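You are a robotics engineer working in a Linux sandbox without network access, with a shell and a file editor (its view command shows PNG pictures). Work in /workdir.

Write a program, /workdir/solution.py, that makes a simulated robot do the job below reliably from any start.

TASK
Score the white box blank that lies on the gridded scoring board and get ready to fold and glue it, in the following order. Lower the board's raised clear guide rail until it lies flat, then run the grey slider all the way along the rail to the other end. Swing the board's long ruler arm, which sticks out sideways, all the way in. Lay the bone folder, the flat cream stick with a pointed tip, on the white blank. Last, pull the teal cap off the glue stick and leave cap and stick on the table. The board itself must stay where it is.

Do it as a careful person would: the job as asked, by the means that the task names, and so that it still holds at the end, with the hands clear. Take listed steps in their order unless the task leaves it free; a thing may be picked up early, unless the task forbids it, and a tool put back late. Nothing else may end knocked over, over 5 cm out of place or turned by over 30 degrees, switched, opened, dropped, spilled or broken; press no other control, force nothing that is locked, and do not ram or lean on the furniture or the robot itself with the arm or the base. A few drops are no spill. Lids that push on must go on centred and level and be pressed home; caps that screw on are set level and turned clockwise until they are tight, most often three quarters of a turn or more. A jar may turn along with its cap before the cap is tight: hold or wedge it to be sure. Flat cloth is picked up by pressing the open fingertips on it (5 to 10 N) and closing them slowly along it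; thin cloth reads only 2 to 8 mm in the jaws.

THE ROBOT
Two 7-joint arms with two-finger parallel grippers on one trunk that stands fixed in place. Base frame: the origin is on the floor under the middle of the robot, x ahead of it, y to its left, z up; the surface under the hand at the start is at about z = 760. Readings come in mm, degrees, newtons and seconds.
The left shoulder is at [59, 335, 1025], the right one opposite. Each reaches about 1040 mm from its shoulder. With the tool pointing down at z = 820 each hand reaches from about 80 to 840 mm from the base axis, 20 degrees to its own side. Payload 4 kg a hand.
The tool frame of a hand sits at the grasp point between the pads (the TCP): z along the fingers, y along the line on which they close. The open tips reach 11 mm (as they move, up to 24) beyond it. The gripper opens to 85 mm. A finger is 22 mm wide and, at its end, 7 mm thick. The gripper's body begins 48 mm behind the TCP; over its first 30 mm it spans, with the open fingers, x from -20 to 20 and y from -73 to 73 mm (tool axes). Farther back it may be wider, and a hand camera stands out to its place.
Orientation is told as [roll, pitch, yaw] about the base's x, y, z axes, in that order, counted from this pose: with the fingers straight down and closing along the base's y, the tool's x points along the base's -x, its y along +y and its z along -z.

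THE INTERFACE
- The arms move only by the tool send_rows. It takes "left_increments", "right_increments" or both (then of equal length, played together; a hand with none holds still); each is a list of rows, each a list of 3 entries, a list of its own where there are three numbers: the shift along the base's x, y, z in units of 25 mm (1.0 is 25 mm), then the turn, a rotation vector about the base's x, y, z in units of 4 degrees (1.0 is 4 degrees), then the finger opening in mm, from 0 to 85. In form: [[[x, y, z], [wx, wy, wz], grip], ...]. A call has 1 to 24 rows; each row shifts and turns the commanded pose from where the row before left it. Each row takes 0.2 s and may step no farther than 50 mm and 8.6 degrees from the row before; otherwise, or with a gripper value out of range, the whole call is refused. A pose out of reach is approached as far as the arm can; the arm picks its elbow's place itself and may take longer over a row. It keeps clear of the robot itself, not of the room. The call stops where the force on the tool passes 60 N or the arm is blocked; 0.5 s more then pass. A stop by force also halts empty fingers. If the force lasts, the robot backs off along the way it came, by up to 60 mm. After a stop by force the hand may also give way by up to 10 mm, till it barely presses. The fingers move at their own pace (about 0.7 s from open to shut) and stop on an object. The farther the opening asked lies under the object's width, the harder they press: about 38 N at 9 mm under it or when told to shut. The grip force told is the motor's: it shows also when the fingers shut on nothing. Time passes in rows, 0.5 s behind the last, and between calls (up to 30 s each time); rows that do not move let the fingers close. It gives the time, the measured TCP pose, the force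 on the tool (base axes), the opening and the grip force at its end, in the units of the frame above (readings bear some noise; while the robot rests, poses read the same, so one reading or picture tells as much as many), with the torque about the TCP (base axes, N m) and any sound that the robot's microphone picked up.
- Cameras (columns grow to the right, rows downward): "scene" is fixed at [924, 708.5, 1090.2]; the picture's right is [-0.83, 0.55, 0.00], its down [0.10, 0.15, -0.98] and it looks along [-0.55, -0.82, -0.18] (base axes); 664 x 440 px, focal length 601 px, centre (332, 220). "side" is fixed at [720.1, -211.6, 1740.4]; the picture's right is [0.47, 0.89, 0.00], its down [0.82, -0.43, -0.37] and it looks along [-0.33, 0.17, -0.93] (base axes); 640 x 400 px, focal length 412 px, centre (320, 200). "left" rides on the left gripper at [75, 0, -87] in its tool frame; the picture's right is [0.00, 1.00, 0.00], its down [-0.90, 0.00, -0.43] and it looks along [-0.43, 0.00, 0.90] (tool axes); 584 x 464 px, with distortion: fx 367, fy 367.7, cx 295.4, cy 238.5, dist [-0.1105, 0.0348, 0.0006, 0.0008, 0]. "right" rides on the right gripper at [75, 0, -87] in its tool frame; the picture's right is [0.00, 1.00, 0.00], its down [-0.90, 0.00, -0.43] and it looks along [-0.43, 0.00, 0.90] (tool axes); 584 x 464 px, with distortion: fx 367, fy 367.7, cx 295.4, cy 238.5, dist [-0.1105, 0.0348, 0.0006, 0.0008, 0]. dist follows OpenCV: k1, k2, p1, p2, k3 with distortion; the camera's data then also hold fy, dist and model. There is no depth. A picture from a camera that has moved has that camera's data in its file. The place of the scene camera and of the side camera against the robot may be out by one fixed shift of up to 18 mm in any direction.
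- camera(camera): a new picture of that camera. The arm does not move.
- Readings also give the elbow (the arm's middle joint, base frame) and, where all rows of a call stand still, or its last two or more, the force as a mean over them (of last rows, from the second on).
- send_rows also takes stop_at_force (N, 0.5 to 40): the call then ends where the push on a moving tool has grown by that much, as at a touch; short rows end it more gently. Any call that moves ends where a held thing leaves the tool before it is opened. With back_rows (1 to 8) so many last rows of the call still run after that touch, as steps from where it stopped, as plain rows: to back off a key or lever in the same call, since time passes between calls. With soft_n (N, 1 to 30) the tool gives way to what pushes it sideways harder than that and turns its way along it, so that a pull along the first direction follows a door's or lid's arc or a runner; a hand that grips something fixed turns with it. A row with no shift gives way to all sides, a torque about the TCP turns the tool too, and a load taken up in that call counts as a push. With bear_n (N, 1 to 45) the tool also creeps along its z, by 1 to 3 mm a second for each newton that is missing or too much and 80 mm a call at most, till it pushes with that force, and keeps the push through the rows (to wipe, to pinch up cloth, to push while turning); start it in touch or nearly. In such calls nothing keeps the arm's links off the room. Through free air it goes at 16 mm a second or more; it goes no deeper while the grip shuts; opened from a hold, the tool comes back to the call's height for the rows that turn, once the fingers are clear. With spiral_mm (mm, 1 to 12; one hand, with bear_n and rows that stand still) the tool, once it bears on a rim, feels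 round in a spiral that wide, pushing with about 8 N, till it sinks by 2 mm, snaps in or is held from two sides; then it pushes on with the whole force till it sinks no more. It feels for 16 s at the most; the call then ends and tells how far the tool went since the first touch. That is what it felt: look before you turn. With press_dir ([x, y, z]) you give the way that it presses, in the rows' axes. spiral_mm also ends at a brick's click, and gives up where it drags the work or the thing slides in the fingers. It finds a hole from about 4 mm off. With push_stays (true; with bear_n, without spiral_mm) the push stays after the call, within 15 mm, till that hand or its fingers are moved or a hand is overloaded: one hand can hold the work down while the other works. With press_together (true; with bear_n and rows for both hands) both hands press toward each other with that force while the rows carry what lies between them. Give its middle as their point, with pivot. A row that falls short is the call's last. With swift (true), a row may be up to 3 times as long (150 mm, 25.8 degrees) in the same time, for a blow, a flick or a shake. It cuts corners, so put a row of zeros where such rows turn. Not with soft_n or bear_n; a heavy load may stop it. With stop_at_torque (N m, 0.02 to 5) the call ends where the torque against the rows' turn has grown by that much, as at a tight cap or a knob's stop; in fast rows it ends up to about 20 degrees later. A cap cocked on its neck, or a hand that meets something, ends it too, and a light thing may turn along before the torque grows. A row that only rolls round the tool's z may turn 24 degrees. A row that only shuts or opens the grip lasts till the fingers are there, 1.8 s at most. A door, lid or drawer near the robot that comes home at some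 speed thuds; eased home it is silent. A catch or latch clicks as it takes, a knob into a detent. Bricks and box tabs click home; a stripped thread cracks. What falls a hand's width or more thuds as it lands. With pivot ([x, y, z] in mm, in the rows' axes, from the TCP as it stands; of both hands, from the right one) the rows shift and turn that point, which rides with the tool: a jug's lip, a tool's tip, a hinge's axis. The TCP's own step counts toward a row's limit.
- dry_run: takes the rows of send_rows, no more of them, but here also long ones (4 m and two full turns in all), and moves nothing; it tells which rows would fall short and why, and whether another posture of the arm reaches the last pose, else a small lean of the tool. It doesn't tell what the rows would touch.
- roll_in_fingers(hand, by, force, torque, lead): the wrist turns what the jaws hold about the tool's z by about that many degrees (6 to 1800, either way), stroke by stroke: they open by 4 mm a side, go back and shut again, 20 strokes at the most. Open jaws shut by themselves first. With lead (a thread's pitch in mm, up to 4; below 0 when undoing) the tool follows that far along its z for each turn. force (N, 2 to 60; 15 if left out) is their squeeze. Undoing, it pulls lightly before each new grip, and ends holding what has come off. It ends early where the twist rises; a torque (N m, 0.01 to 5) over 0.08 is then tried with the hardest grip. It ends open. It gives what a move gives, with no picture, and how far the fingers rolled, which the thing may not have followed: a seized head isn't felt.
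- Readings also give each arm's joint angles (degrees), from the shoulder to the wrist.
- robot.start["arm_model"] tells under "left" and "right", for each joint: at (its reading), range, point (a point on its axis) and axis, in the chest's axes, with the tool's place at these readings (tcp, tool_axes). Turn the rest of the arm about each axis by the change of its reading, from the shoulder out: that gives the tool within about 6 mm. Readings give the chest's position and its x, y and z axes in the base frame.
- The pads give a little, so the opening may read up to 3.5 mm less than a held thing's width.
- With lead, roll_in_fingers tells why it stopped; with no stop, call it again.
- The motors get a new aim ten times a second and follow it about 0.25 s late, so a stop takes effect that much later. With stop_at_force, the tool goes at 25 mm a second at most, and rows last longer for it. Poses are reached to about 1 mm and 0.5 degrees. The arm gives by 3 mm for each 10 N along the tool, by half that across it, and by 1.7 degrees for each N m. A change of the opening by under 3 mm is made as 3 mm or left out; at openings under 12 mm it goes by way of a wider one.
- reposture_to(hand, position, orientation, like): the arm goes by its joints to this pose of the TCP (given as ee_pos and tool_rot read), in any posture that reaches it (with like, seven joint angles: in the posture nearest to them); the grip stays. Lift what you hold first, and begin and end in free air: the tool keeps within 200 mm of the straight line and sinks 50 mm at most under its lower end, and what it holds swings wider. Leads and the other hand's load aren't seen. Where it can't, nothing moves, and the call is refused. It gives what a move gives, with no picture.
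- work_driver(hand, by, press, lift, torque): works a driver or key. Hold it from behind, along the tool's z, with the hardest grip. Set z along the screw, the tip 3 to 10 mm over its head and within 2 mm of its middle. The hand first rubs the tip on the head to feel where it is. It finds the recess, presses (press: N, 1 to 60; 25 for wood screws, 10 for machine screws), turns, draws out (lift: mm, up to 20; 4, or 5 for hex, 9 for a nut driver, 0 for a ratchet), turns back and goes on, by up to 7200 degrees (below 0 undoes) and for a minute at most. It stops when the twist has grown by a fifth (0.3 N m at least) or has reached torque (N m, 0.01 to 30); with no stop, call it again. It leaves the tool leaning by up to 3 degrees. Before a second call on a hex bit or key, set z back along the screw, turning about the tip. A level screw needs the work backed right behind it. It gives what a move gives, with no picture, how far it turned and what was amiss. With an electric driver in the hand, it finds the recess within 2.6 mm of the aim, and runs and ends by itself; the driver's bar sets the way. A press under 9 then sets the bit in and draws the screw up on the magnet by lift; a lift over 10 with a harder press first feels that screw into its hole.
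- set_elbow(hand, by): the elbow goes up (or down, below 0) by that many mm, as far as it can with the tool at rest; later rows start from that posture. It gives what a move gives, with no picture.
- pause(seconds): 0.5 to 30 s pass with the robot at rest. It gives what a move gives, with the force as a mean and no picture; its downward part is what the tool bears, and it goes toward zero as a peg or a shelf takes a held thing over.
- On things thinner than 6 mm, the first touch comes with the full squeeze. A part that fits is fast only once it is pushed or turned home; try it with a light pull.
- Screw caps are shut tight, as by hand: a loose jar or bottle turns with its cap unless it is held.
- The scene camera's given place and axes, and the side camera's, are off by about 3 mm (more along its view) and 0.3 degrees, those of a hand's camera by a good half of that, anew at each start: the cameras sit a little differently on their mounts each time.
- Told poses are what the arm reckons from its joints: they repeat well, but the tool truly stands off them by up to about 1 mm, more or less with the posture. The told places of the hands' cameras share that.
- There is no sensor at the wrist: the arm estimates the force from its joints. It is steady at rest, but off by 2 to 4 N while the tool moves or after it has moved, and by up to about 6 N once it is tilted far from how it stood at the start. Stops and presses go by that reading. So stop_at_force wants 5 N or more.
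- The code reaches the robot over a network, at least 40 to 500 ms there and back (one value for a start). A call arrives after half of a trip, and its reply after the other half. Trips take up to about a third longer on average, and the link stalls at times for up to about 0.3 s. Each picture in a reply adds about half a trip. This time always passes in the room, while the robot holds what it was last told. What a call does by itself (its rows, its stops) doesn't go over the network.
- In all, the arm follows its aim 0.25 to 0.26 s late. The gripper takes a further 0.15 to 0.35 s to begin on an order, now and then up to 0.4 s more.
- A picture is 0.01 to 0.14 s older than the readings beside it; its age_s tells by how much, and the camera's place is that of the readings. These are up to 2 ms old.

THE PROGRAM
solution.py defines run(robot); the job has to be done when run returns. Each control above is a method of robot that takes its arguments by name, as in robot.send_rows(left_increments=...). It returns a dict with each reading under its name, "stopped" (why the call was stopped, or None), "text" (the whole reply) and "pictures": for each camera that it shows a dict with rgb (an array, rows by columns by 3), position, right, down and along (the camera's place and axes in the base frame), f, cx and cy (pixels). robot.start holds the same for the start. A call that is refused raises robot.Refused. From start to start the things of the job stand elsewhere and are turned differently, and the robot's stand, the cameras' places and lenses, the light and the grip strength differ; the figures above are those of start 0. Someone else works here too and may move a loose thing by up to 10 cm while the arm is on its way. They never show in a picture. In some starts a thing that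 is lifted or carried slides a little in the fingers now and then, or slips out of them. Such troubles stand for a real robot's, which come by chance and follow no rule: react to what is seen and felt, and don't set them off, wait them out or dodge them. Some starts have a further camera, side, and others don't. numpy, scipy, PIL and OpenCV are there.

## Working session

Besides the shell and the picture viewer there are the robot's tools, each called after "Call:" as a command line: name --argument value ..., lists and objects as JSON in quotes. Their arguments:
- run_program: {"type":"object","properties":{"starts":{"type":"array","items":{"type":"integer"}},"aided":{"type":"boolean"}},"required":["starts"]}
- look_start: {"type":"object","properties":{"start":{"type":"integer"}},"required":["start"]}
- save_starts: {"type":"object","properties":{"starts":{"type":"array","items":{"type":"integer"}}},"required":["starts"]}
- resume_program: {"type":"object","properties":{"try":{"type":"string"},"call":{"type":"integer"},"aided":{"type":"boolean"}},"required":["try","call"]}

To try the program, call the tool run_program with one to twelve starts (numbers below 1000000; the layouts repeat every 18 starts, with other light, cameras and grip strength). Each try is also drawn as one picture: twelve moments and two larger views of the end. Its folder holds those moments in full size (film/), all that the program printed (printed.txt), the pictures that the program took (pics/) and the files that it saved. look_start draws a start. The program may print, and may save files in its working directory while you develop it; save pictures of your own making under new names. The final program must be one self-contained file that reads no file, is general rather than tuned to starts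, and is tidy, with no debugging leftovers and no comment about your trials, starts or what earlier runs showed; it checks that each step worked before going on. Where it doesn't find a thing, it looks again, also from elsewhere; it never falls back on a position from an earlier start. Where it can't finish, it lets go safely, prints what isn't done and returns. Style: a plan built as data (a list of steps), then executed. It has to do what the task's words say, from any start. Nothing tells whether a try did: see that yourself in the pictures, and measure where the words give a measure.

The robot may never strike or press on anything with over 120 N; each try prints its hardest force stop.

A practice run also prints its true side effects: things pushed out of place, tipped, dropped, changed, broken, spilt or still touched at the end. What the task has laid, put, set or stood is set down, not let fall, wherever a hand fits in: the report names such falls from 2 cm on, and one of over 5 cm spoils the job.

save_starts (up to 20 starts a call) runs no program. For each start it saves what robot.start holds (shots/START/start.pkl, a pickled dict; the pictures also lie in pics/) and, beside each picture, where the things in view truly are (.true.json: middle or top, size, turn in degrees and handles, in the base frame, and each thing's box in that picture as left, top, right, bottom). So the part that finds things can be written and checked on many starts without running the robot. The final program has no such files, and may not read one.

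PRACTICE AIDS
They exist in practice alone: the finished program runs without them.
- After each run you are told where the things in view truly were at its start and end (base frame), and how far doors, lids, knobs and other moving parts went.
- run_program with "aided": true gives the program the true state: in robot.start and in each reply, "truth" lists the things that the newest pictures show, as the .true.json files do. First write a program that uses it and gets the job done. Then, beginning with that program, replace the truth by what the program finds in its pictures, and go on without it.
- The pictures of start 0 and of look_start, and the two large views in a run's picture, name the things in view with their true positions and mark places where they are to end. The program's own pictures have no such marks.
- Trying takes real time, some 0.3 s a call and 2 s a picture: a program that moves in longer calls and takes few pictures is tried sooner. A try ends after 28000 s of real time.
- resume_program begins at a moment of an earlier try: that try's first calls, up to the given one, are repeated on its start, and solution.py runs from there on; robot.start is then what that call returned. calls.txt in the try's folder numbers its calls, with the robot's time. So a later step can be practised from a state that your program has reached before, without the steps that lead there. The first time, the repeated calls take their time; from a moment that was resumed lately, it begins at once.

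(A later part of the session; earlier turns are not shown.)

Call:
run_program --starts '[400,401,402,403,404,405,406,407,408]'

```text
start 400: the program ran to its end; ended at 299 s after 158 calls; force stops 0; side effects: none; picture: runs/037_start400/film.png
truly, at the start (base frame, mm): clear guide rail middle [602.0, 115.0, 813.0], turned to 91.0 degrees (shut 0.0, open 92.0); scoring slider middle [758.0, 120.0, 823.0], slid to 0.0 (shut 0.0, open 305.0); swing-out ruler middle [454.0, -195.0, 773.0], turned to 0.0 degrees (shut 88.0, open 0.0); bone folder middle [569.0, -247.0, 763.0], turned -47.0 degrees; white box blank middle [610.0, 20.0, 779.0], its own corners [[501.0, 78.0, 779.0], [503.0, -42.0, 779.0], [719.0, -38.0, 779.0], [717.0, 83.0, 779.0]], 100% lying open; glue stick middle [535.0, 280.0, 801.0], turned -90.0 degrees; glue stick cap middle [535.0, 280.0, 839.0], turned -90.0 degrees; scoring board middle [600.0, 0.0, 774.0], turned -90.0 degrees; scoring button middle [758.0, 128.0, 822.0], slid to -0.0 (shut 0.0, open 2.0); orange box blank middle [765.0, 335.0, 760.0], its own corners [[660.0, 401.0, 761.0], [654.0, 280.0, 761.0], [870.0, 269.0, 761.0], [876.0, 390.0, 761.0]], 100% lying open; grid sheet middle [798.0, -49.0, 760.0], its own corners [[658.0, 167.0, 760.0], [658.0, -265.0, 760.0], [938.0, -265.0, 760.0], [938.0, 167.0, 760.0]], 100% lying open; folded paper slip middle [817.0, -351.0, 769.0], its own corners [[774.0, -331.0, 762.0], [809.0, -398.0, 762.0], [811.0, -397.0, 763.0], [776.0, -331.0, 763.0]], 52% lying open; pulpboard coaster middle [685.0, -490.0, 761.0], turned -88.0 degrees; paper offcut middle [805.0, -371.0, 760.0], its own corners [[741.0, -366.0, 760.0], [779.0, -430.0, 760.0], [869.0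, -376.0, 760.0], [831.0, -312.0, 760.0]], 100% lying open; folded scrap paper middle [814.0, -362.0, 763.0], its own corners [[754.0, -339.0, 760.0], [806.0, -425.0, 760.0], [806.0, -424.0, 761.0], [755.0, -339.0, 761.0]], 51% lying open
truly, at the end (base frame, mm): clear guide rail middle [602.0, 88.0, 783.0], turned to -0.0 degrees (shut 0.0, open 92.0); scoring slider middle [453.0, 78.0, 787.0], slid to 305.0 (shut 0.0, open 305.0); swing-out ruler middle [542.0, -112.0, 773.0], turned to 88.0 degrees (shut 88.0, open 0.0); bone folder middle [611.0, 13.0, 782.0], turned 0.0 degrees; white box blank middle [609.0, 20.0, 779.0], its own corners [[500.0, 77.0, 779.0], [503.0, -43.0, 779.0], [719.0, -38.0, 779.0], [716.0, 83.0, 779.0]], 100% lying open; glue stick middle [535.0, 280.0, 801.0], turned -90.0 degrees; glue stick cap middle [594.0, 318.0, 773.0], turned -90.0 degrees; pulpboard coaster middle [685.0, -490.0, 761.0], turned -88.0 degrees; scoring button middle [453.0, 78.0, 795.0], slid to -0.0 (shut 0.0, open 2.0); note card middle [682.0, -635.0, 760.0], its own corners [[647.0, -570.0, 760.0], [641.0, -696.0, 760.0], [717.0, -700.0, 760.0], [723.0, -574.0, 760.0]], 100% lying open; scored card base middle [760.0, 495.0, 760.0], its own corners [[650.0, 561.0, 761.0], [655.0, 421.0, 761.0], [870.0, 429.0, 761.0], [865.0, 569.0, 761.0]], 100% lying open; rubber stamp middle [772.0, -505.0, 773.0], turned -81.0 degrees; orange box blank middle [765.0, 335.0, 760.0], its own corners [[660.0, 401.0, 761.0], [654.0, 280.0, 761.0], [870.0, 269.0, 761.0], [876.0, 390.0, 761.0]], 100% lying open; rubber stamp middle [757.0, -588.0, 773.0], turned -111.0 degrees
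truly, parts that move: clear guide rail turns from 0 (shut) to 92 (open) degrees: 91 at the start, -0 to 91 on the way, -0 at the end; scoring slider slides from 0 (shut) to 305 (open) mm: 0 at the start, 0 to 305 on the way, 305 at the end; swing-out ruler turns from 88 (shut) to 0 (open) degrees: 0 at the start, 0 to 88 on the way, 88 at the end; scoring button slides from 0 (shut) to 2 (open) mm: -0 at the start, -0 to -0 on the way, -0 at the end; punch lever turns from 0 (shut) to 8 (open) degrees: -0 at the start, -0 to -0 on the way, -0 at the end; orange ink pad lid turns from 0 (shut) to 150 (open) degrees: -0 at the start, -0 to -0 on the way, -0 at the end
lay the bone folder on the blank: the right hand did not get there: stopped in row 23 (right hand): the held thing left the tool; the commanded pose is now the measured one

start 401: the program ran to its end; ended at 477 s after 289 calls; force stops 0; side effects: glue stick tipped; glue stick was pushed out of place; picture: runs/037_start401/film.png
truly, at the start (base frame, mm): clear guide rail middle [552.0, 65.0, 813.0], turned to 91.0 degrees (shut 0.0, open 92.0); scoring slider middle [708.0, 70.0, 823.0], slid to 0.0 (shut 0.0, open 305.0); swing-out ruler middle [404.0, -245.0, 773.0], turned to 0.0 degrees (shut 88.0, open 0.0); bone folder middle [544.0, -470.0, 763.0], turned 177.0 degrees; white box blank middle [560.0, -30.0, 779.0], its own corners [[451.0, 28.0, 779.0], [453.0, -93.0, 779.0], [669.0, -88.0, 779.0], [667.0, 32.0, 779.0]], 100% lying open; glue stick middle [485.0, 230.0, 801.0], turned -90.0 degrees; glue stick cap middle [485.0, 230.0, 839.0], turned -90.0 degrees; scoring board middle [550.0, -50.0, 774.0], turned -90.0 degrees; scoring button middle [708.0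, 77.0, 822.0], slid to -0.0 (shut 0.0, open 2.0); pulpboard coaster middle [635.0, -540.0, 761.0], turned -88.0 degrees
truly, at the end (base frame, mm): clear guide rail middle [552.0, 37.0, 783.0], turned to -0.0 degrees (shut 0.0, open 92.0); scoring slider middle [403.0, 28.0, 787.0], slid to 305.0 (shut 0.0, open 305.0); swing-out ruler middle [492.0, -163.0, 773.0], turned to 88.0 degrees (shut 88.0, open 0.0); bone folder middle [560.0, -39.0, 782.0], turned -179.0 degrees; white box blank middle [560.0, -29.0, 779.0], its own corners [[451.0, 29.0, 779.0], [453.0, -92.0, 779.0], [669.0, -88.0, 779.0], [667.0, 33.0, 779.0]], 100% lying open; glue stick middle [525.0, 250.0, 772.0], turned -63.0 degrees; glue stick cap middle [596.0, 337.0, 773.0], turned -136.0 degrees; orange box blank middle [715.0, 285.0, 760.0], its own corners [[611.0, 352.0, 761.0], [604.0, 231.0, 761.0], [820.0, 218.0, 761.0], [827.0, 339.0, 761.0]], 100% lying open; pulpboard coaster middle [635.0, -540.0, 761.0], turned -88.0 degrees; scoring button middle [403.0, 28.0, 795.0], slid to -0.0 (shut 0.0, open 2.0); scored card base middle [710.0, 445.0, 760.0], its own corners [[600.0, 511.0, 761.0], [605.0, 371.0, 761.0], [820.0, 379.0, 761.0], [816.0, 518.0, 761.0]], 100% lying open; rubber stamp middle [722.0, -555.0, 773.0], turned -81.0 degrees; scoring board middle [550.0, -50.0, 774.0], turned -90.0 degrees; note card middle [632.0, -685.0, 760.0], its own corners [[597.0, -620.0, 760.0], [590.0, -747.0, 760.0], [667.0, -751.0, 760.0], [673.0, -624.0, 760.0]], 100% lying open; paper offcut middle [755.0, -421.0, 760.0], its own corners [[691.0, -416.0, 760.0], [729.0, -480.0, 760.0], [819.0, -426.0, 760.0], [781.0, -362.0, 760.0]], 100% lying open; folded paper slip middle [767.0,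 -401.0, 769.0], its own corners [[724.0, -382.0, 762.0], [759.0, -448.0, 762.0], [761.0, -447.0, 763.0], [726.0, -381.0, 763.0]], 52% lying open
truly, parts that move: clear guide rail turns from 0 (shut) to 92 (open) degrees: 91 at the start, -0 to 91 on the way, -0 at the end; scoring slider slides from 0 (shut) to 305 (open) mm: 0 at the start, 0 to 305 on the way, 305 at the end; swing-out ruler turns from 88 (shut) to 0 (open) degrees: 0 at the start, 0 to 88 on the way, 88 at the end; scoring button slides from 0 (shut) to 2 (open) mm: -0 at the start, -0 to -0 on the way, -0 at the end; punch ram slides from 0 (shut) to 11 (open) mm: -0 at the start, -0 to -0 on the way, -0 at the end; punch lever turns from 0 (shut) to 8 (open) degrees: -0 at the start, -0 to -0 on the way, -0 at the end; orange ink pad lid turns from 0 (shut) to 150 (open) degrees: -0 at the start, -0 to -0 on the way, -0 at the end
pull the cap off the glue stick: the glue stick is not to be seen
pull the cap off the glue stick: the glue stick is not to be seen
pull the cap off the glue stick: the glue stick is not to be seen
pull the cap off the glue stick: the glue stick is not to be seen
pull the cap off the glue stick: the glue stick is not to be seen
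pull the cap off the glue stick: the glue stick is not to be seen
pull the cap off the glue stick: the glue stick is not to be seen
pull the cap off the glue stick: the glue stick is not to be seen
pull the cap off the glue stick: the glue stick is not to be seen
pull the cap off the glue stick: the glue stick is not to be seen
pull the cap off the glue stick: the glue stick is not to be seen
Not done: pull the cap off the glue stick; leave the cap standing on the table; take the hands away

start 402: the program ran to its end; ended at 255 s after 112 calls; force stops 0; side effects: none; picture: runs/037_start402/film.png
truly, at the start (base frame, mm): clear guide rail middle [502.0, 65.0, 813.0], turned to 91.0 degrees (shut 0.0, open 92.0); scoring slider middle [658.0, 70.0, 823.0], slid to 0.0 (shut 0.0, open 305.0); swing-out ruler middle [354.0, -245.0, 773.0], turned to 0.0 degrees (shut 88.0, open 0.0); bone folder middle [405.0, -411.0, 763.0], turned 17.0 degrees; white box blank middle [510.0, -30.0, 779.0], its own corners [[401.0, 28.0, 779.0], [403.0, -93.0, 779.0], [619.0, -88.0, 779.0], [617.0, 32.0, 779.0]], 100% lying open; glue stick middle [435.0, 230.0, 801.0], turned -90.0 degrees; glue stick cap middle [435.0, 230.0, 839.0], turned -90.0 degrees; scoring button middle [658.0, 77.0, 822.0], slid to -0.0 (shut 0.0, open 2.0); scoring board middle [500.0, -50.0, 774.0], turned -90.0 degrees; orange box blank middle [665.0, 285.0, 760.0], its own corners [[560.0, 351.0, 761.0], [554.0, 230.0, 761.0], [770.0, 219.0, 761.0], [776.0, 339.0, 761.0]], 100% lying open; grid sheet middle [698.0, -99.0, 760.0], its own corners [[558.0, 117.0, 760.0], [558.0, -315.0, 760.0], [838.0, -315.0, 760.0], [838.0, 117.0, 760.0]], 100% lying open; folded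 paper slip middle [717.0, -401.0, 769.0], its own corners [[674.0, -382.0, 762.0], [709.0, -448.0, 762.0], [711.0, -447.0, 763.0], [676.0, -381.0, 763.0]], 52% lying open; paper offcut middle [705.0, -421.0, 760.0], its own corners [[641.0, -416.0, 760.0], [679.0, -480.0, 760.0], [769.0, -426.0, 760.0], [731.0, -362.0, 760.0]], 100% lying open; folded scrap paper middle [713.0, -412.0, 763.0], its own corners [[654.0, -389.0, 760.0], [706.0, -475.0, 760.0], [706.0, -474.0, 761.0], [655.0, -389.0, 761.0]], 51% lying open; scored card base middle [660.0, 445.0, 760.0], its own corners [[550.0, 511.0, 761.0], [555.0, 371.0, 761.0], [770.0, 379.0, 761.0], [766.0, 518.0, 761.0]], 100% lying open; pulpboard coaster middle [585.0, -540.0, 761.0], turned -88.0 degrees
truly, at the end (base frame, mm): clear guide rail middle [502.0, 37.0, 783.0], turned to -0.0 degrees (shut 0.0, open 92.0); scoring slider middle [353.0, 28.0, 787.0], slid to 305.0 (shut 0.0, open 305.0); swing-out ruler middle [442.0, -163.0, 773.0], turned to 88.0 degrees (shut 88.0, open 0.0); bone folder middle [512.0, -37.0, 782.0], turned 1.0 degrees; white box blank middle [510.0, -30.0, 779.0], its own corners [[401.0, 28.0, 779.0], [404.0, -92.0, 779.0], [619.0, -88.0, 779.0], [617.0, 33.0, 779.0]], 100% lying open; glue stick middle [436.0, 229.0, 801.0], turned -90.0 degrees; glue stick cap middle [491.0, 273.0, 773.0], turned -90.0 degrees; pulpboard coaster middle [585.0, -540.0, 761.0], turned -88.0 degrees; scored card base middle [660.0, 445.0, 760.0], its own corners [[550.0, 511.0, 761.0], [555.0, 371.0, 761.0], [770.0, 379.0, 761.0], [766.0, 518.0, 761.0]], 100% lying open; rubber stamp middle [672.0, -555.0, 773.0], turned -81.0 degrees; paper offcut middle [705.0, -421.0, 760.0], its own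 corners [[641.0, -416.0, 760.0], [679.0, -480.0, 760.0], [769.0, -426.0, 760.0], [731.0, -362.0, 760.0]], 100% lying open; orange box blank middle [665.0, 285.0, 760.0], its own corners [[560.0, 351.0, 761.0], [554.0, 230.0, 761.0], [770.0, 219.0, 761.0], [776.0, 339.0, 761.0]], 100% lying open; folded paper slip middle [717.0, -401.0, 769.0], its own corners [[674.0, -382.0, 762.0], [709.0, -448.0, 762.0], [711.0, -447.0, 763.0], [676.0, -381.0, 763.0]], 52% lying open; folded scrap paper middle [713.0, -412.0, 763.0], its own corners [[654.0, -389.0, 760.0], [706.0, -475.0, 760.0], [706.0, -474.0, 761.0], [655.0, -389.0, 761.0]], 51% lying open; note card middle [582.0, -685.0, 760.0], its own corners [[547.0, -620.0, 760.0], [540.0, -747.0, 760.0], [617.0, -751.0, 760.0], [623.0, -624.0, 760.0]], 100% lying open; purple card sheet middle [660.0, 615.0, 760.0], its own corners [[555.0, 688.0, 761.0], [550.0, 549.0, 761.0], [766.0, 541.0, 761.0], [770.0, 681.0, 761.0]], 100% lying open
truly, parts that move: clear guide rail turns from 0 (shut) to 92 (open) degrees: 91 at the start, -0 to 91 on the way, -0 at the end; scoring slider slides from 0 (shut) to 305 (open) mm: 0 at the start, 0 to 305 on the way, 305 at the end; swing-out ruler turns from 88 (shut) to 0 (open) degrees: 0 at the start, 0 to 88 on the way, 88 at the end; scoring button slides from 0 (shut) to 2 (open) mm: -0 at the start, -0 to -0 on the way, -0 at the end; punch ram slides from 0 (shut) to 11 (open) mm: -0 at the start, -0 to -0 on the way, -0 at the end; punch lever turns from 0 (shut) to 8 (open) degrees: -0 at the start, -0 to -0 on the way, -0 at the end

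start 403: the program ran to its end; ended at 280 s after 133 calls; force stops 0; side effects: none; picture: runs/037_start403/film.png
truly, at the start (base frame, mm): clear guide rail middle [602.0, 115.0, 813.0], turned to 91.0 degrees (shut 0.0, open 92.0); scoring slider middle [758.0, 120.0, 823.0], slid to 0.0 (shut 0.0, open 305.0); swing-out ruler middle [454.0, -195.0, 773.0], turned to 0.0 degrees (shut 88.0, open 0.0); bone folder middle [558.0, -326.0, 763.0], turned 80.0 degrees; white box blank middle [610.0, 20.0, 779.0], its own corners [[501.0, 78.0, 779.0], [503.0, -42.0, 779.0], [719.0, -38.0, 779.0], [717.0, 83.0, 779.0]], 100% lying open; glue stick middle [535.0, 280.0, 801.0], turned -90.0 degrees; glue stick cap middle [535.0, 280.0, 839.0], turned -90.0 degrees; scoring button middle [758.0, 128.0, 822.0], slid to -0.0 (shut 0.0, open 2.0); scoring board middle [600.0, 0.0, 774.0], turned -90.0 degrees; orange box blank middle [765.0, 335.0, 760.0], its own corners [[660.0, 401.0, 761.0], [654.0, 280.0, 761.0], [870.0, 269.0, 761.0], [876.0, 390.0, 761.0]], 100% lying open
truly, at the end (base frame, mm): clear guide rail middle [601.0, 88.0, 782.0], turned to -0.0 degrees (shut 0.0, open 92.0); scoring slider middle [452.0, 78.0, 787.0], slid to 305.0 (shut 0.0, open 305.0); swing-out ruler middle [542.0, -112.0, 773.0], turned to 88.0 degrees (shut 88.0, open 0.0); bone folder middle [607.0, 12.0, 782.0], turned 1.0 degrees; white box blank middle [609.0, 20.0, 779.0], its own corners [[500.0, 78.0, 779.0], [502.0, -43.0, 779.0], [718.0, -38.0, 779.0], [715.0, 83.0, 779.0]], 100% lying open; glue stick middle [535.0, 281.0, 801.0], turned -90.0 degrees; glue stick cap middle [592.0, 319.0, 773.0], turned -90.0 degrees; pulpboard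 coaster middle [685.0, -490.0, 761.0], turned -88.0 degrees; scoring button middle [452.0, 78.0, 795.0], slid to -0.0 (shut 0.0, open 2.0); note card middle [682.0, -635.0, 760.0], its own corners [[647.0, -570.0, 760.0], [641.0, -696.0, 760.0], [717.0, -700.0, 760.0], [723.0, -574.0, 760.0]], 100% lying open; scored card base middle [760.0, 495.0, 760.0], its own corners [[650.0, 561.0, 761.0], [655.0, 421.0, 761.0], [870.0, 429.0, 761.0], [865.0, 569.0, 761.0]], 100% lying open; rubber stamp middle [772.0, -505.0, 773.0], turned -81.0 degrees; orange box blank middle [765.0, 335.0, 760.0], its own corners [[660.0, 401.0, 761.0], [654.0, 280.0, 761.0], [870.0, 269.0, 761.0], [876.0, 390.0, 761.0]], 100% lying open; rubber stamp middle [757.0, -588.0, 773.0], turned -111.0 degrees
truly, parts that move: clear guide rail turns from 0 (shut) to 92 (open) degrees: 91 at the start, 0 to 91 on the way, -0 at the end; scoring slider slides from 0 (shut) to 305 (open) mm: 0 at the start, 0 to 305 on the way, 305 at the end; swing-out ruler turns from 88 (shut) to 0 (open) degrees: 0 at the start, 0 to 88 on the way, 88 at the end; scoring button slides from 0 (shut) to 2 (open) mm: -0 at the start, -0 to -0 on the way, -0 at the end; punch ram slides from 0 (shut) to 11 (open) mm: -0 at the start, -0 to -0 on the way, -0 at the end; orange ink pad lid turns from 0 (shut) to 150 (open) degrees: -0 at the start, -0 to -0 on the way, -0 at the end

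start 404: the program ran to its end; ended at 266 s after 119 calls; force stops 0; side effects: none; picture: runs/037_start404/film.png
truly, at the start (base frame, mm): clear guide rail middle [602.0, 115.0, 813.0], turned to 91.0 degrees (shut 0.0, open 92.0); scoring slider middle [758.0, 120.0, 823.0], slid to 0.0 (shut 0.0, open 305.0); swing-out ruler middle [454.0, -195.0, 773.0], turned to 0.0 degrees (shut 88.0, open 0.0); bone folder middle [633.0, -365.0, 763.0], turned -75.0 degrees; white box blank middle [610.0, 20.0, 779.0], its own corners [[501.0, 78.0, 779.0], [503.0, -43.0, 779.0], [719.0, -38.0, 779.0], [717.0, 82.0, 779.0]], 100% lying open; glue stick middle [535.0, 280.0, 801.0], turned -90.0 degrees; glue stick cap middle [535.0, 280.0, 839.0], turned -90.0 degrees; scoring board middle [600.0, 0.0, 774.0], turned -90.0 degrees; grid sheet middle [798.0, -49.0, 760.0], its own corners [[658.0, 167.0, 760.0], [658.0, -265.0, 760.0], [938.0, -265.0, 760.0], [938.0, 167.0, 760.0]], 100% lying open; scoring button middle [758.0, 127.0, 822.0], slid to -0.0 (shut 0.0, open 2.0); folded paper slip middle [817.0, -351.0, 769.0], its own corners [[774.0, -332.0, 762.0], [809.0, -398.0, 762.0], [811.0, -397.0, 763.0], [776.0, -331.0, 763.0]], 52% lying open; pulpboard coaster middle [685.0, -490.0, 761.0], turned -88.0 degrees; paper offcut middle [805.0, -371.0, 760.0], its own corners [[741.0, -366.0, 760.0], [779.0, -430.0, 760.0], [869.0, -376.0, 760.0], [831.0, -312.0, 760.0]], 100% lying open; folded scrap paper middle [813.0, -362.0, 763.0], its own corners [[754.0, -339.0, 760.0], [806.0, -425.0, 760.0], [806.0, -424.0, 761.0], [755.0, -339.0, 761.0]], 51% lying open
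truly, at the end (base frame, mm): clear guide rail middle [602.0, 87.0, 783.0], turned to -0.0 degrees (shut 0.0, open 92.0); scoring slider middle [453.0, 78.0, 787.0], slid to 305.0 (shut 0.0, open 305.0); swing-out ruler middle [542.0, -113.0, 773.0], turned to 88.0 degrees (shut 88.0, open 0.0); bone folder middle [608.0, 9.0, 782.0], turned 2.0 degrees; white box blank middle [610.0, 20.0, 779.0], its own corners [[501.0, 78.0, 779.0], [504.0, -43.0, 779.0], [720.0, -38.0, 779.0], [717.0, 83.0, 779.0]], 100% lying open; glue stick middle [536.0, 279.0, 801.0], turned -89.0 degrees; glue stick cap middle [596.0, 318.0, 773.0], turned -89.0 degrees; pulpboard coaster middle [685.0, -490.0, 761.0], turned -88.0 degrees; scoring button middle [453.0, 78.0, 795.0], slid to -0.0 (shut 0.0, open 2.0); note card middle [682.0, -635.0, 760.0], its own corners [[647.0, -570.0, 760.0], [640.0, -697.0, 760.0], [717.0, -701.0, 760.0], [723.0, -574.0, 760.0]], 100% lying open; scored card base middle [760.0, 495.0, 760.0], its own corners [[650.0, 561.0, 761.0], [655.0, 421.0, 761.0], [870.0, 429.0, 761.0], [866.0, 568.0, 761.0]], 100% lying open; rubber stamp middle [772.0, -505.0, 773.0], turned -81.0 degrees; orange box blank middle [765.0, 335.0, 760.0], its own corners [[660.0, 401.0, 761.0], [654.0, 280.0, 761.0], [870.0, 269.0, 761.0], [876.0, 389.0, 761.0]], 100% lying open; rubber stamp middle [757.0, -588.0, 773.0], turned -111.0 degrees
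truly, parts that move: clear guide rail turns from 0 (shut) to 92 (open) degrees: 91 at the start, -0 to 91 on the way, -0 at the end; scoring slider slides from 0 (shut) to 305 (open) mm: 0 at the start, 0 to 305 on the way, 305 at the end; swing-out ruler turns from 88 (shut) to 0 (open) degrees: 0 at the start, 0 to 88 on the way, 88 at the end; scoring button slides from 0 (shut) to 2 (open) mm: -0 at the start, -0 to -0 on the way, -0 at the end; punch lever turns from 0 (shut) to 8 (open) degrees: -0 at the start, -0 to -0 on the way, -0 at the end; orange ink pad lid turns from 0 (shut) to 150 (open) degrees: -0 at the start, -0 to -0 on the way, -0 at the end

start 405: the program ran to its end; ended at 299 s after 133 calls; force stops 0; side effects: none; picture: runs/037_start405/film.png
truly, at the start (base frame, mm): clear guide rail middle [502.0, 115.0, 813.0], turned to 91.0 degrees (shut 0.0, open 92.0); scoring slider middle [658.0, 120.0, 823.0], slid to 0.0 (shut 0.0, open 305.0); swing-out ruler middle [354.0, -195.0, 773.0], turned to 0.0 degrees (shut 88.0, open 0.0); bone folder middle [485.0, -314.0, 763.0], turned 111.0 degrees; white box blank middle [510.0, 20.0, 779.0], its own corners [[401.0, 78.0, 779.0], [403.0, -43.0, 779.0], [619.0, -38.0, 779.0], [617.0, 82.0, 779.0]], 100% lying open; glue stick middle [435.0, 280.0, 801.0], turned -90.0 degrees; glue stick cap middle [435.0, 280.0, 839.0], turned -90.0 degrees; scoring button middle [658.0, 127.0, 822.0], slid to -0.0 (shut 0.0, open 2.0); scoring board middle [500.0, 0.0, 774.0], turned -90.0 degrees; orange box blank middle [665.0, 335.0, 760.0], its own corners [[560.0, 401.0, 761.0], [554.0, 280.0, 761.0], [770.0, 269.0, 761.0], [776.0, 389.0, 761.0]], 100% lying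 open; grid sheet middle [698.0, -49.0, 760.0], its own corners [[558.0, 167.0, 760.0], [558.0, -265.0, 760.0], [838.0, -265.0, 760.0], [838.0, 167.0, 760.0]], 100% lying open; folded paper slip middle [717.0, -351.0, 769.0], its own corners [[674.0, -332.0, 762.0], [709.0, -398.0, 762.0], [711.0, -397.0, 763.0], [676.0, -331.0, 763.0]], 52% lying open; folded scrap paper middle [713.0, -362.0, 763.0], its own corners [[654.0, -339.0, 760.0], [706.0, -425.0, 760.0], [706.0, -424.0, 761.0], [655.0, -339.0, 761.0]], 51% lying open; paper offcut middle [705.0, -371.0, 760.0], its own corners [[641.0, -366.0, 760.0], [679.0, -430.0, 760.0], [769.0, -376.0, 760.0], [731.0, -312.0, 760.0]], 100% lying open; scored card base middle [660.0, 495.0, 760.0], its own corners [[550.0, 561.0, 761.0], [555.0, 421.0, 761.0], [770.0, 429.0, 761.0], [766.0, 568.0, 761.0]], 100% lying open; pulpboard coaster middle [585.0, -490.0, 761.0], turned -88.0 degrees
truly, at the end (base frame, mm): clear guide rail middle [502.0, 87.0, 782.0], turned to -0.0 degrees (shut 0.0, open 92.0); scoring slider middle [353.0, 78.0, 787.0], slid to 304.9 (shut 0.0, open 305.0); swing-out ruler middle [442.0, -113.0, 773.0], turned to 88.0 degrees (shut 88.0, open 0.0); bone folder middle [513.0, 14.0, 782.0], turned -179.0 degrees; white box blank middle [510.0, 20.0, 779.0], its own corners [[401.0, 78.0, 779.0], [403.0, -43.0, 779.0], [619.0, -38.0, 779.0], [617.0, 83.0, 779.0]], 100% lying open; glue stick middle [434.0, 282.0, 801.0], turned -90.0 degrees; glue stick cap middle [489.0, 328.0, 773.0], turned -90.0 degrees; pulpboard coaster middle [585.0, -490.0, 761.0], turned -88.0 degrees; scored card base middle [660.0, 495.0, 760.0], its own corners [[550.0, 561.0, 761.0], [555.0, 421.0, 761.0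], [770.0, 429.0, 761.0], [766.0, 568.0, 761.0]], 100% lying open; rubber stamp middle [672.0, -505.0, 773.0], turned -81.0 degrees; note card middle [582.0, -635.0, 760.0], its own corners [[547.0, -570.0, 760.0], [540.0, -697.0, 760.0], [617.0, -701.0, 760.0], [623.0, -574.0, 760.0]], 100% lying open; orange box blank middle [665.0, 335.0, 760.0], its own corners [[560.0, 401.0, 761.0], [554.0, 280.0, 761.0], [770.0, 269.0, 761.0], [776.0, 389.0, 761.0]], 100% lying open; rubber stamp middle [657.0, -588.0, 773.0], turned -111.0 degrees; paper offcut middle [705.0, -371.0, 760.0], its own corners [[641.0, -366.0, 760.0], [679.0, -430.0, 760.0], [769.0, -376.0, 760.0], [731.0, -312.0, 760.0]], 100% lying open; folded scrap paper middle [713.0, -362.0, 763.0], its own corners [[654.0, -339.0, 760.0], [706.0, -425.0, 760.0], [706.0, -424.0, 761.0], [655.0, -339.0, 761.0]], 51% lying open; folded paper slip middle [717.0, -351.0, 769.0], its own corners [[674.0, -332.0, 762.0], [709.0, -398.0, 762.0], [711.0, -397.0, 763.0], [676.0, -331.0, 763.0]], 52% lying open
truly, parts that move: clear guide rail turns from 0 (shut) to 92 (open) degrees: 91 at the start, -0 to 91 on the way, -0 at the end; scoring slider slides from 0 (shut) to 305 (open) mm: 0 at the start, 0 to 304.9 on the way, 304.9 at the end; swing-out ruler turns from 88 (shut) to 0 (open) degrees: 0 at the start, 0 to 88 on the way, 88 at the end; scoring button slides from 0 (shut) to 2 (open) mm: -0 at the start, -0 to -0 on the way, -0 at the end; orange ink pad lid turns from 0 (shut) to 150 (open) degrees: -0 at the start, -0 to -0 on the way, -0 at the end

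start 406: the program ran to its end; ended at 310 s after 127 calls; force stops 0; side effects: none; picture: runs/037_start406/film.png
truly, at the start (base frame, mm): clear guide rail middle [552.0, 115.0, 813.0], turned to 91.0 degrees (shut 0.0, open 92.0); scoring slider middle [708.0, 120.0, 823.0], slid to 0.0 (shut 0.0, open 305.0); swing-out ruler middle [404.0, -195.0, 773.0], turned to 0.0 degrees (shut 88.0, open 0.0); bone folder middle [500.0, -399.0, 763.0], turned 73.0 degrees; white box blank middle [560.0, 20.0, 779.0], its own corners [[451.0, 78.0, 779.0], [453.0, -43.0, 779.0], [669.0, -38.0, 779.0], [667.0, 82.0, 779.0]], 100% lying open; glue stick middle [485.0, 280.0, 801.0], turned -90.0 degrees; glue stick cap middle [485.0, 280.0, 839.0], turned -90.0 degrees; scoring board middle [550.0, 0.0, 774.0], turned -90.0 degrees; scoring button middle [708.0, 127.0, 822.0], slid to -0.0 (shut 0.0, open 2.0); grid sheet middle [748.0, -49.0, 760.0], its own corners [[608.0, 167.0, 760.0], [608.0, -265.0, 760.0], [888.0, -265.0, 760.0], [888.0, 167.0, 760.0]], 100% lying open
truly, at the end (base frame, mm): clear guide rail middle [552.0, 87.0, 783.0], turned to -0.0 degrees (shut 0.0, open 92.0); scoring slider middle [403.0, 78.0, 787.0], slid to 305.0 (shut 0.0, open 305.0); swing-out ruler middle [492.0, -113.0, 773.0], turned to 88.0 degrees (shut 88.0, open 0.0); bone folder middle [563.0, 9.0, 782.0], turned 1.0 degrees; white box blank middle [561.0, 20.0, 779.0], its own corners [[452.0, 79.0, 779.0], [454.0, -42.0, 779.0], [670.0, -38.0, 779.0], [667.0, 83.0, 779.0]], 100% lying open; glue stick middle [485.0, 281.0, 801.0], turned -90.0 degrees; glue stick cap middle [542.0, 319.0, 773.0], turned -89.0 degrees; pulpboard coaster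 middle [635.0, -490.0, 761.0], turned -88.0 degrees; note card middle [632.0, -635.0, 760.0], its own corners [[597.0, -570.0, 760.0], [590.0, -697.0, 760.0], [667.0, -701.0, 760.0], [673.0, -574.0, 760.0]], 100% lying open; scored card base middle [710.0, 495.0, 760.0], its own corners [[600.0, 561.0, 761.0], [605.0, 421.0, 761.0], [820.0, 429.0, 761.0], [816.0, 568.0, 761.0]], 100% lying open; rubber stamp middle [722.0, -505.0, 773.0], turned -81.0 degrees; orange box blank middle [715.0, 335.0, 760.0], its own corners [[610.0, 401.0, 761.0], [604.0, 280.0, 761.0], [820.0, 269.0, 761.0], [826.0, 389.0, 761.0]], 100% lying open; rubber stamp middle [707.0, -588.0, 773.0], turned -111.0 degrees; scoring button middle [403.0, 78.0, 795.0], slid to -0.0 (shut 0.0, open 2.0); paper offcut middle [755.0, -371.0, 760.0], its own corners [[691.0, -366.0, 760.0], [729.0, -430.0, 760.0], [819.0, -376.0, 760.0], [781.0, -312.0, 760.0]], 100% lying open; folded scrap paper middle [763.0, -362.0, 763.0], its own corners [[704.0, -339.0, 760.0], [756.0, -425.0, 760.0], [756.0, -424.0, 761.0], [705.0, -339.0, 761.0]], 51% lying open
truly, parts that move: clear guide rail turns from 0 (shut) to 92 (open) degrees: 91 at the start, -0 to 91 on the way, -0 at the end; scoring slider slides from 0 (shut) to 305 (open) mm: 0 at the start, 0 to 305 on the way, 305 at the end; swing-out ruler turns from 88 (shut) to 0 (open) degrees: 0 at the start, 0 to 88 on the way, 88 at the end; scoring button slides from 0 (shut) to 2 (open) mm: -0 at the start, -0 to -0 on the way, -0 at the end; orange ink pad lid turns from 0 (shut) to 150 (open) degrees: -0 at the start, -0 to -0 on the way, -0 at the end

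start 407: the program ran to its end; ended at 281 s after 133 calls; force stops 0; side effects: none; picture: runs/037_start407/film.png
truly, at the start (base frame, mm): clear guide rail middle [552.0, 115.0, 813.0], turned to 91.0 degrees (shut 0.0, open 92.0); scoring slider middle [708.0, 120.0, 823.0], slid to 0.0 (shut 0.0, open 305.0); swing-out ruler middle [404.0, -195.0, 773.0], turned to 0.0 degrees (shut 88.0, open 0.0); bone folder middle [516.0, -268.0, 763.0], turned 37.0 degrees; white box blank middle [560.0, 20.0, 779.0], its own corners [[451.0, 78.0, 779.0], [453.0, -43.0, 779.0], [669.0, -38.0, 779.0], [667.0, 82.0, 779.0]], 100% lying open; glue stick middle [485.0, 280.0, 801.0], turned -90.0 degrees; glue stick cap middle [485.0, 280.0, 839.0], turned -90.0 degrees; scoring button middle [708.0, 127.0, 822.0], slid to -0.0 (shut 0.0, open 2.0); scoring board middle [550.0, 0.0, 774.0], turned -90.0 degrees; orange box blank middle [715.0, 335.0, 760.0], its own corners [[610.0, 401.0, 761.0], [604.0, 280.0, 761.0], [820.0, 269.0, 761.0], [826.0, 389.0, 761.0]], 100% lying open; grid sheet middle [748.0, -49.0, 760.0], its own corners [[608.0, 167.0, 760.0], [608.0, -265.0, 760.0], [888.0, -265.0, 760.0], [888.0, 167.0, 760.0]], 100% lying open
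truly, at the end (base frame, mm): clear guide rail middle [552.0, 87.0, 783.0], turned to -0.0 degrees (shut 0.0, open 92.0); scoring slider middle [403.0, 78.0, 787.0], slid to 305.0 (shut 0.0, open 305.0); swing-out ruler middle [492.0, -113.0, 773.0], turned to 88.0 degrees (shut 88.0, open 0.0); bone folder middle [561.0, 12.0, 782.0], turned 1.0 degrees; white box blank middle [560.0, 20.0, 779.0], its own corners [[451.0, 78.0, 779.0], [454.0, -43.0, 779.0], [669.0, -38.0, 779.0], [667.0, 82.0, 779.0]], 100% lying open; glue stick middle [484.0, 281.0, 801.0], turned -90.0 degrees; glue stick cap middle [542.0, 322.0, 773.0], turned -90.0 degrees; pulpboard coaster middle [635.0, -490.0, 761.0], turned -88.0 degrees; note card middle [632.0, -635.0, 760.0], its own corners [[597.0, -570.0, 760.0], [590.0, -697.0, 760.0], [667.0, -701.0, 760.0], [673.0, -574.0, 760.0]], 100% lying open; scored card base middle [710.0, 495.0, 760.0], its own corners [[600.0, 561.0, 761.0], [605.0, 421.0, 761.0], [820.0, 429.0, 761.0], [816.0, 568.0, 761.0]], 100% lying open; rubber stamp middle [722.0, -505.0, 773.0], turned -81.0 degrees; orange box blank middle [715.0, 335.0, 760.0], its own corners [[610.0, 401.0, 761.0], [604.0, 280.0, 761.0], [820.0, 269.0, 761.0], [826.0, 389.0, 761.0]], 100% lying open; rubber stamp middle [707.0, -588.0, 773.0], turned -111.0 degrees; scoring button middle [403.0, 78.0, 795.0], slid to -0.0 (shut 0.0, open 2.0); paper offcut middle [755.0, -371.0, 760.0], its own corners [[691.0, -366.0, 760.0], [729.0, -430.0, 760.0], [819.0, -376.0, 760.0], [781.0, -312.0, 760.0]], 100% lying open; folded scrap paper middle [763.0, -362.0, 763.0], its own corners [[704.0, -339.0, 760.0], [756.0, -425.0, 760.0], [756.0, -424.0, 761.0], [705.0, -339.0, 761.0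]], 51% lying open
truly, parts that move: clear guide rail turns from 0 (shut) to 92 (open) degrees: 91 at the start, -0 to 91 on the way, -0 at the end; scoring slider slides from 0 (shut) to 305 (open) mm: 0 at the start, 0 to 305 on the way, 305 at the end; swing-out ruler turns from 88 (shut) to 0 (open) degrees: 0 at the start, 0 to 88 on the way, 88 at the end; scoring button slides from 0 (shut) to 2 (open) mm: -0 at the start, -0 to -0 on the way, -0 at the end; punch ram slides from 0 (shut) to 11 (open) mm: -0 at the start, -0 to -0 on the way, -0 at the end; orange ink pad lid turns from 0 (shut) to 150 (open) degrees: -0 at the start, -0 to -0 on the way, -0 at the end; punch lever turns from 0 (shut) to 8 (open) degrees: -0 at the start, -0 to -0 on the way, -0 at the end

start 408: the program ran to its end; ended at 248 s after 111 calls; force stops 0; side effects: none; picture: runs/037_start408/film.png
truly, at the start (base frame, mm): clear guide rail middle [602.0, 65.0, 813.0], turned to 91.0 degrees (shut 0.0, open 92.0); scoring slider middle [758.0, 70.0, 823.0], slid to 0.0 (shut 0.0, open 305.0); swing-out ruler middle [454.0, -246.0, 773.0], turned to 0.0 degrees (shut 88.0, open 0.0); bone folder middle [620.0, -375.0, 763.0], turned -104.0 degrees; white box blank middle [610.0, -30.0, 779.0], its own corners [[501.0, 28.0, 779.0], [503.0, -93.0, 779.0], [719.0, -88.0, 779.0], [717.0, 32.0, 779.0]], 100% lying open; glue stick middle [535.0, 230.0, 801.0], turned -90.0 degrees; glue stick cap middle [535.0, 230.0, 839.0], turned -90.0 degrees; scoring board middle [600.0, -50.0, 774.0], turned -90.0 degrees; scoring button middle [758.0, 77.0, 822.0], slid to -0.0 (shut 0.0, open 2.0)
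truly, at the end (base frame, mm): clear guide rail middle [602.0, 37.0, 783.0], turned to -0.0 degrees (shut 0.0, open 92.0); scoring slider middle [453.0, 28.0, 787.0], slid to 305.0 (shut 0.0, open 305.0); swing-out ruler middle [542.0, -163.0, 773.0], turned to 88.0 degrees (shut 88.0, open 0.0); bone folder middle [610.0, -38.0, 782.0], turned -179.0 degrees; white box blank middle [610.0, -31.0, 779.0], its own corners [[500.0, 26.0, 779.0], [503.0, -94.0, 779.0], [719.0, -89.0, 779.0], [716.0, 32.0, 779.0]], 100% lying open; glue stick middle [535.0, 230.0, 801.0], turned -90.0 degrees; glue stick cap middle [594.0, 267.0, 773.0], turned -89.0 degrees; pulpboard coaster middle [685.0, -540.0, 761.0], turned -88.0 degrees; scored card base middle [760.0, 445.0, 760.0], its own corners [[650.0, 511.0, 761.0], [655.0, 371.0, 761.0], [870.0, 379.0, 761.0], [866.0, 518.0, 761.0]], 100% lying open; rubber stamp middle [772.0, -555.0, 773.0], turned -81.0 degrees; note card middle [682.0, -685.0, 760.0], its own corners [[647.0, -620.0, 760.0], [640.0, -747.0, 760.0], [717.0, -751.0, 760.0], [723.0, -624.0, 760.0]], 100% lying open
truly, parts that move: clear guide rail turns from 0 (shut) to 92 (open) degrees: 91 at the start, -0 to 91 on the way, -0 at the end; scoring slider slides from 0 (shut) to 305 (open) mm: 0 at the start, 0 to 305 on the way, 305 at the end; swing-out ruler turns from 88 (shut) to 0 (open) degrees: 0 at the start, 0 to 88 on the way, 88 at the end; scoring button slides from 0 (shut) to 2 (open) mm: -0 at the start, -0 to -0 on the way, -0 at the end; punch ram slides from 0 (shut) to 11 (open) mm: -0 at the start, -0 to -0 on the way, -0 at the end; punch lever turns from 0 (shut) to 8 (open) degrees: -0 at the start, -0 to -0 on the way, -0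 at the end; orange ink pad lid turns from 0 (shut) to 150 (open) degrees: -0 at the start, -0 to -0 on the way, -0 at the end
```

```bash
cd /workdir && cat lg.sh && ./lg.sh 037_start401 "Done: lay the" "not to be seen" | cut -c1-260 | tail -80
```

```text
#!/bin/bash
# usage: lg.sh run from-pattern to-pattern
sed -E 's/ J \[.*E \[[^]]*\]//; s/\|stick[^|]*\|cap[^|]*//; s/\|slider.*//; s/ \[\]$//; s/stop_at_force/saf/' runs/$1/log.txt | awk "/$2/{p=1} p{print} p&&/$3/{exit}" | cut -c1-170
>> Done: lay the bone folder on the blank
  [204.2] right n=14  -> [419.9, -429.5, 1019.9] yaw -90.0 lean 0.1 op 85.2 F [-1.0, 0.1, 0.5] 
  [207.7] left n=14  -> [605.5, 288.7, 1030.3] yaw 180.0 lean 0.3 op 85.2 F [0.4, 0.1, -0.5] 
  view17 left
     find_cylinders -> ([483.0, 229.7, 760.0],0.93) (0.1s)
     find_cylinders -> ([482.8, 229.4, 760.0],0.20) (0.1s)
     find_stick -> ([483.0, 229.7, 760.0],True) (0.3s)
     plan_uncapping -> (33.10,[541.6, 268.0, 760.0]) (0.1s)
  [210.2] left n=6  -> [482.5, 229.4, 944.9] yaw 213.3 lean -0.1 op 85.2 F [-0.1, 0.5, -0.5] 
  view18 left
     find_cylinders -> ([484.4, 229.9, 760.0],0.96) (0.1s)
     find_cylinders -> ([483.9, 230.1, 760.0],0.08) (0.2s)
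     find_stick -> ([484.4, 229.9, 760.0],True) (0.3s)
  [215.8] right n=22  -> [429.1, 194.4, 848.9] yaw 32.9 lean 55.2 op 60.4 F [-1.9, 0.5, -1.1] 
  view19 left
     find_cylinders -> ([484.2, 229.9, 760.0],0.96) (0.1s)
     find_cylinders -> ([483.8, 229.8, 760.0],0.08) (0.1s)
     find_stick -> ([484.2, 229.9, 760.0],True) (0.3s)
  [219.9] right n=15 {'saf': 9} -> [478.3, 225.3, 807.4] yaw 33.2 lean 54.8 op 60.4 F [-3.5, -0.8, -0.9] 
  view20 left
     find_cylinders -> ([484.1, 229.9, 760.0],0.97) (0.1s)
     find_cylinders -> ([483.9, 229.7, 760.0],0.08) (0.1s)
     find_stick -> ([484.1, 229.9, 760.0],True) (0.2s)
  [221.8] right n=1  -> [478.0, 225.3, 808.1] yaw 33.2 lean 54.8 op 23.6 F [-3.7, -0.8, -0.8] 
  [223.3] left n=4  -> [485.1, 230.4, 887.7] yaw 212.7 lean 0.1 op 50.3 F [-0.4, 1.9, 0.0] 
  [225.3] left n=7 {'saf': 9} -> [484.3, 229.1, 853.5] yaw 213.1 lean 0.0 op 50.3 F [0.6, 0.6, 1.1] 
  [227.3] left n=1  -> [484.3, 229.4, 853.4] yaw 213.1 lean 0.0 op 24.5 F [-0.3, 0.7, 0.7] 
  [229.8] left n=9  -> [484.4, 229.1, 878.1] yaw 213.1 lean -0.1 op 24.5 F [-0.2, 0.0, -0.3] 
  [232.1] left n=8  -> [541.2, 268.7, 804.8] yaw 213.2 lean -0.1 op 24.5 F [0.0, 0.8, 0.7] 
  [235.6] left n=17 {'saf': 5} -> [541.7, 268.3, 787.3] yaw 213.2 lean -0.1 op 24.5 F [0.5, 0.7, 1.7] stopped in row 14 (left hand): TOUCH
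  [237.1] left n=1  -> [541.7, 268.3, 787.3] yaw 213.2 lean -0.1 op 45.2 F [0.7, 0.4, 1.4] 
  [239.3] left n=8  -> [541.5, 267.9, 945.1] yaw 213.2 lean -0.1 op 45.2 F [0.7, -0.1, -0.2] 
  [240.7] right n=1  -> [477.9, 225.6, 807.8] yaw 33.2 lean 54.8 op 60.4 F [-2.3, 1.2, -0.1] 
  [242.6] right n=6  -> [429.7, 194.2, 848.0] yaw 33.2 lean 54.8 op 60.4 F [-2.5, -1.6, 0.1] 
  [244.4] right n=2  -> [430.2, 194.4, 909.8] yaw 33.2 lean 54.8 op 60.4 F [-3.2, 0.2, -0.8] 
  [250.0] right n=21  -> [420.5, -429.6, 1019.7] yaw -89.9 lean 0.0 op 85.2 F [0.2, -1.5, 0.5] 
  [251.8] left n=6  -> [588.5, 230.4, 989.2] yaw 180.2 lean 0.0 op 85.2 F [-0.2, 1.0, -1.0] 
  view21 left
     find_cylinders -> ([513.5, 239.9, 760.0],0.36) (0.3s)
     find_cylinders -> ([532.9, 246.6, 760.0],0.20) (0.3s)
     find_stick -> None (0.5s)
  [254.1] left n=4  -> [582.5, 179.2, 965.2] yaw 194.7 lean -0.1 op 85.2 F [0.3, -0.2, 0.5] 
  view22 left
     find_cylinders -> ([515.2, 238.5, 760.0],0.27) (0.3s)
     find_cylinders -> ([534.8, 244.4, 760.0],0.14) (0.3s)
     find_stick -> None (0.5s)
  [256.9] left n=6  -> [582.6, 279.9, 965.8] yaw 165.1 lean -0.1 op 85.2 F [-0.2, 0.4, -0.2] 
  view23 left
     find_cylinders -> ([513.6, 241.2, 760.0],0.40) (0.4s)
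     find_cylinders -> ([548.5, 253.9, 760.0],0.22) (0.3s)
     find_stick -> None (0.7s)
  [259.3] left n=4  -> [604.0, 290.5, 1029.4] yaw 179.8 lean -0.0 op 85.2 F [-0.6, 0.0, -0.2] 
  view24 left
     find_cylinders -> ([513.1, 242.8, 760.0],0.46) (0.3s)
     find_cylinders -> ([548.1, 257.7, 760.0],0.26) (0.3s)
     find_stick -> None (0.5s)
  [261.7] left n=5  -> [704.5, 290.4, 1029.7] yaw 180.2 lean 0.2 op 85.2 F [-0.5, 0.0, -0.5] 
  view25 left
     find_cylinders -> ([526.2, 245.6, 760.0],0.37) (0.2s)
     find_cylinders -> ([558.4, 258.8, 760.0],0.24) (0.2s)
     find_stick -> None (0.4s)
  [264.6] left n=7  -> [604.1, 429.6, 1030.4] yaw 180.2 lean 0.2 op 85.2 F [0.1, -0.4, 0.6] 
  view26 left
     find_cylinders -> ([521.8, 255.8, 760.0],0.34) (0.2s)
     find_cylinders -> ([549.0, 275.0, 760.0],0.21) (0.2s)
     find_stick -> None (0.4s)
  [268.0] left n=10  -> [604.9, 149.3, 1030.1] yaw 179.8 lean -0.2 op 85.2 F [-0.6, 0.4, 1.6] 
  view27 left
     find_cylinders -> ([514.9, 235.5, 760.0],0.22) (0.2s)
     find_cylinders -> ([545.0, 250.3, 760.0],0.12) (0.2s)
     find_stick -> None (0.4s)
  [270.7] left n=7  -> [493.9, 290.6, 1030.4] yaw 179.9 lean -0.2 op 85.2 F [-0.2, 0.9, 0.5] 
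  view28 left
     find_cylinders -> ([511.2, 244.2, 760.0],0.63) (0.2s)
     find_cylinders -> ([531.6, 255.7, 760.0],0.26) (0.3s)
     find_stick -> None (0.5s)
>> pull the cap off the glue stick: the glue stick is not to be seen
```

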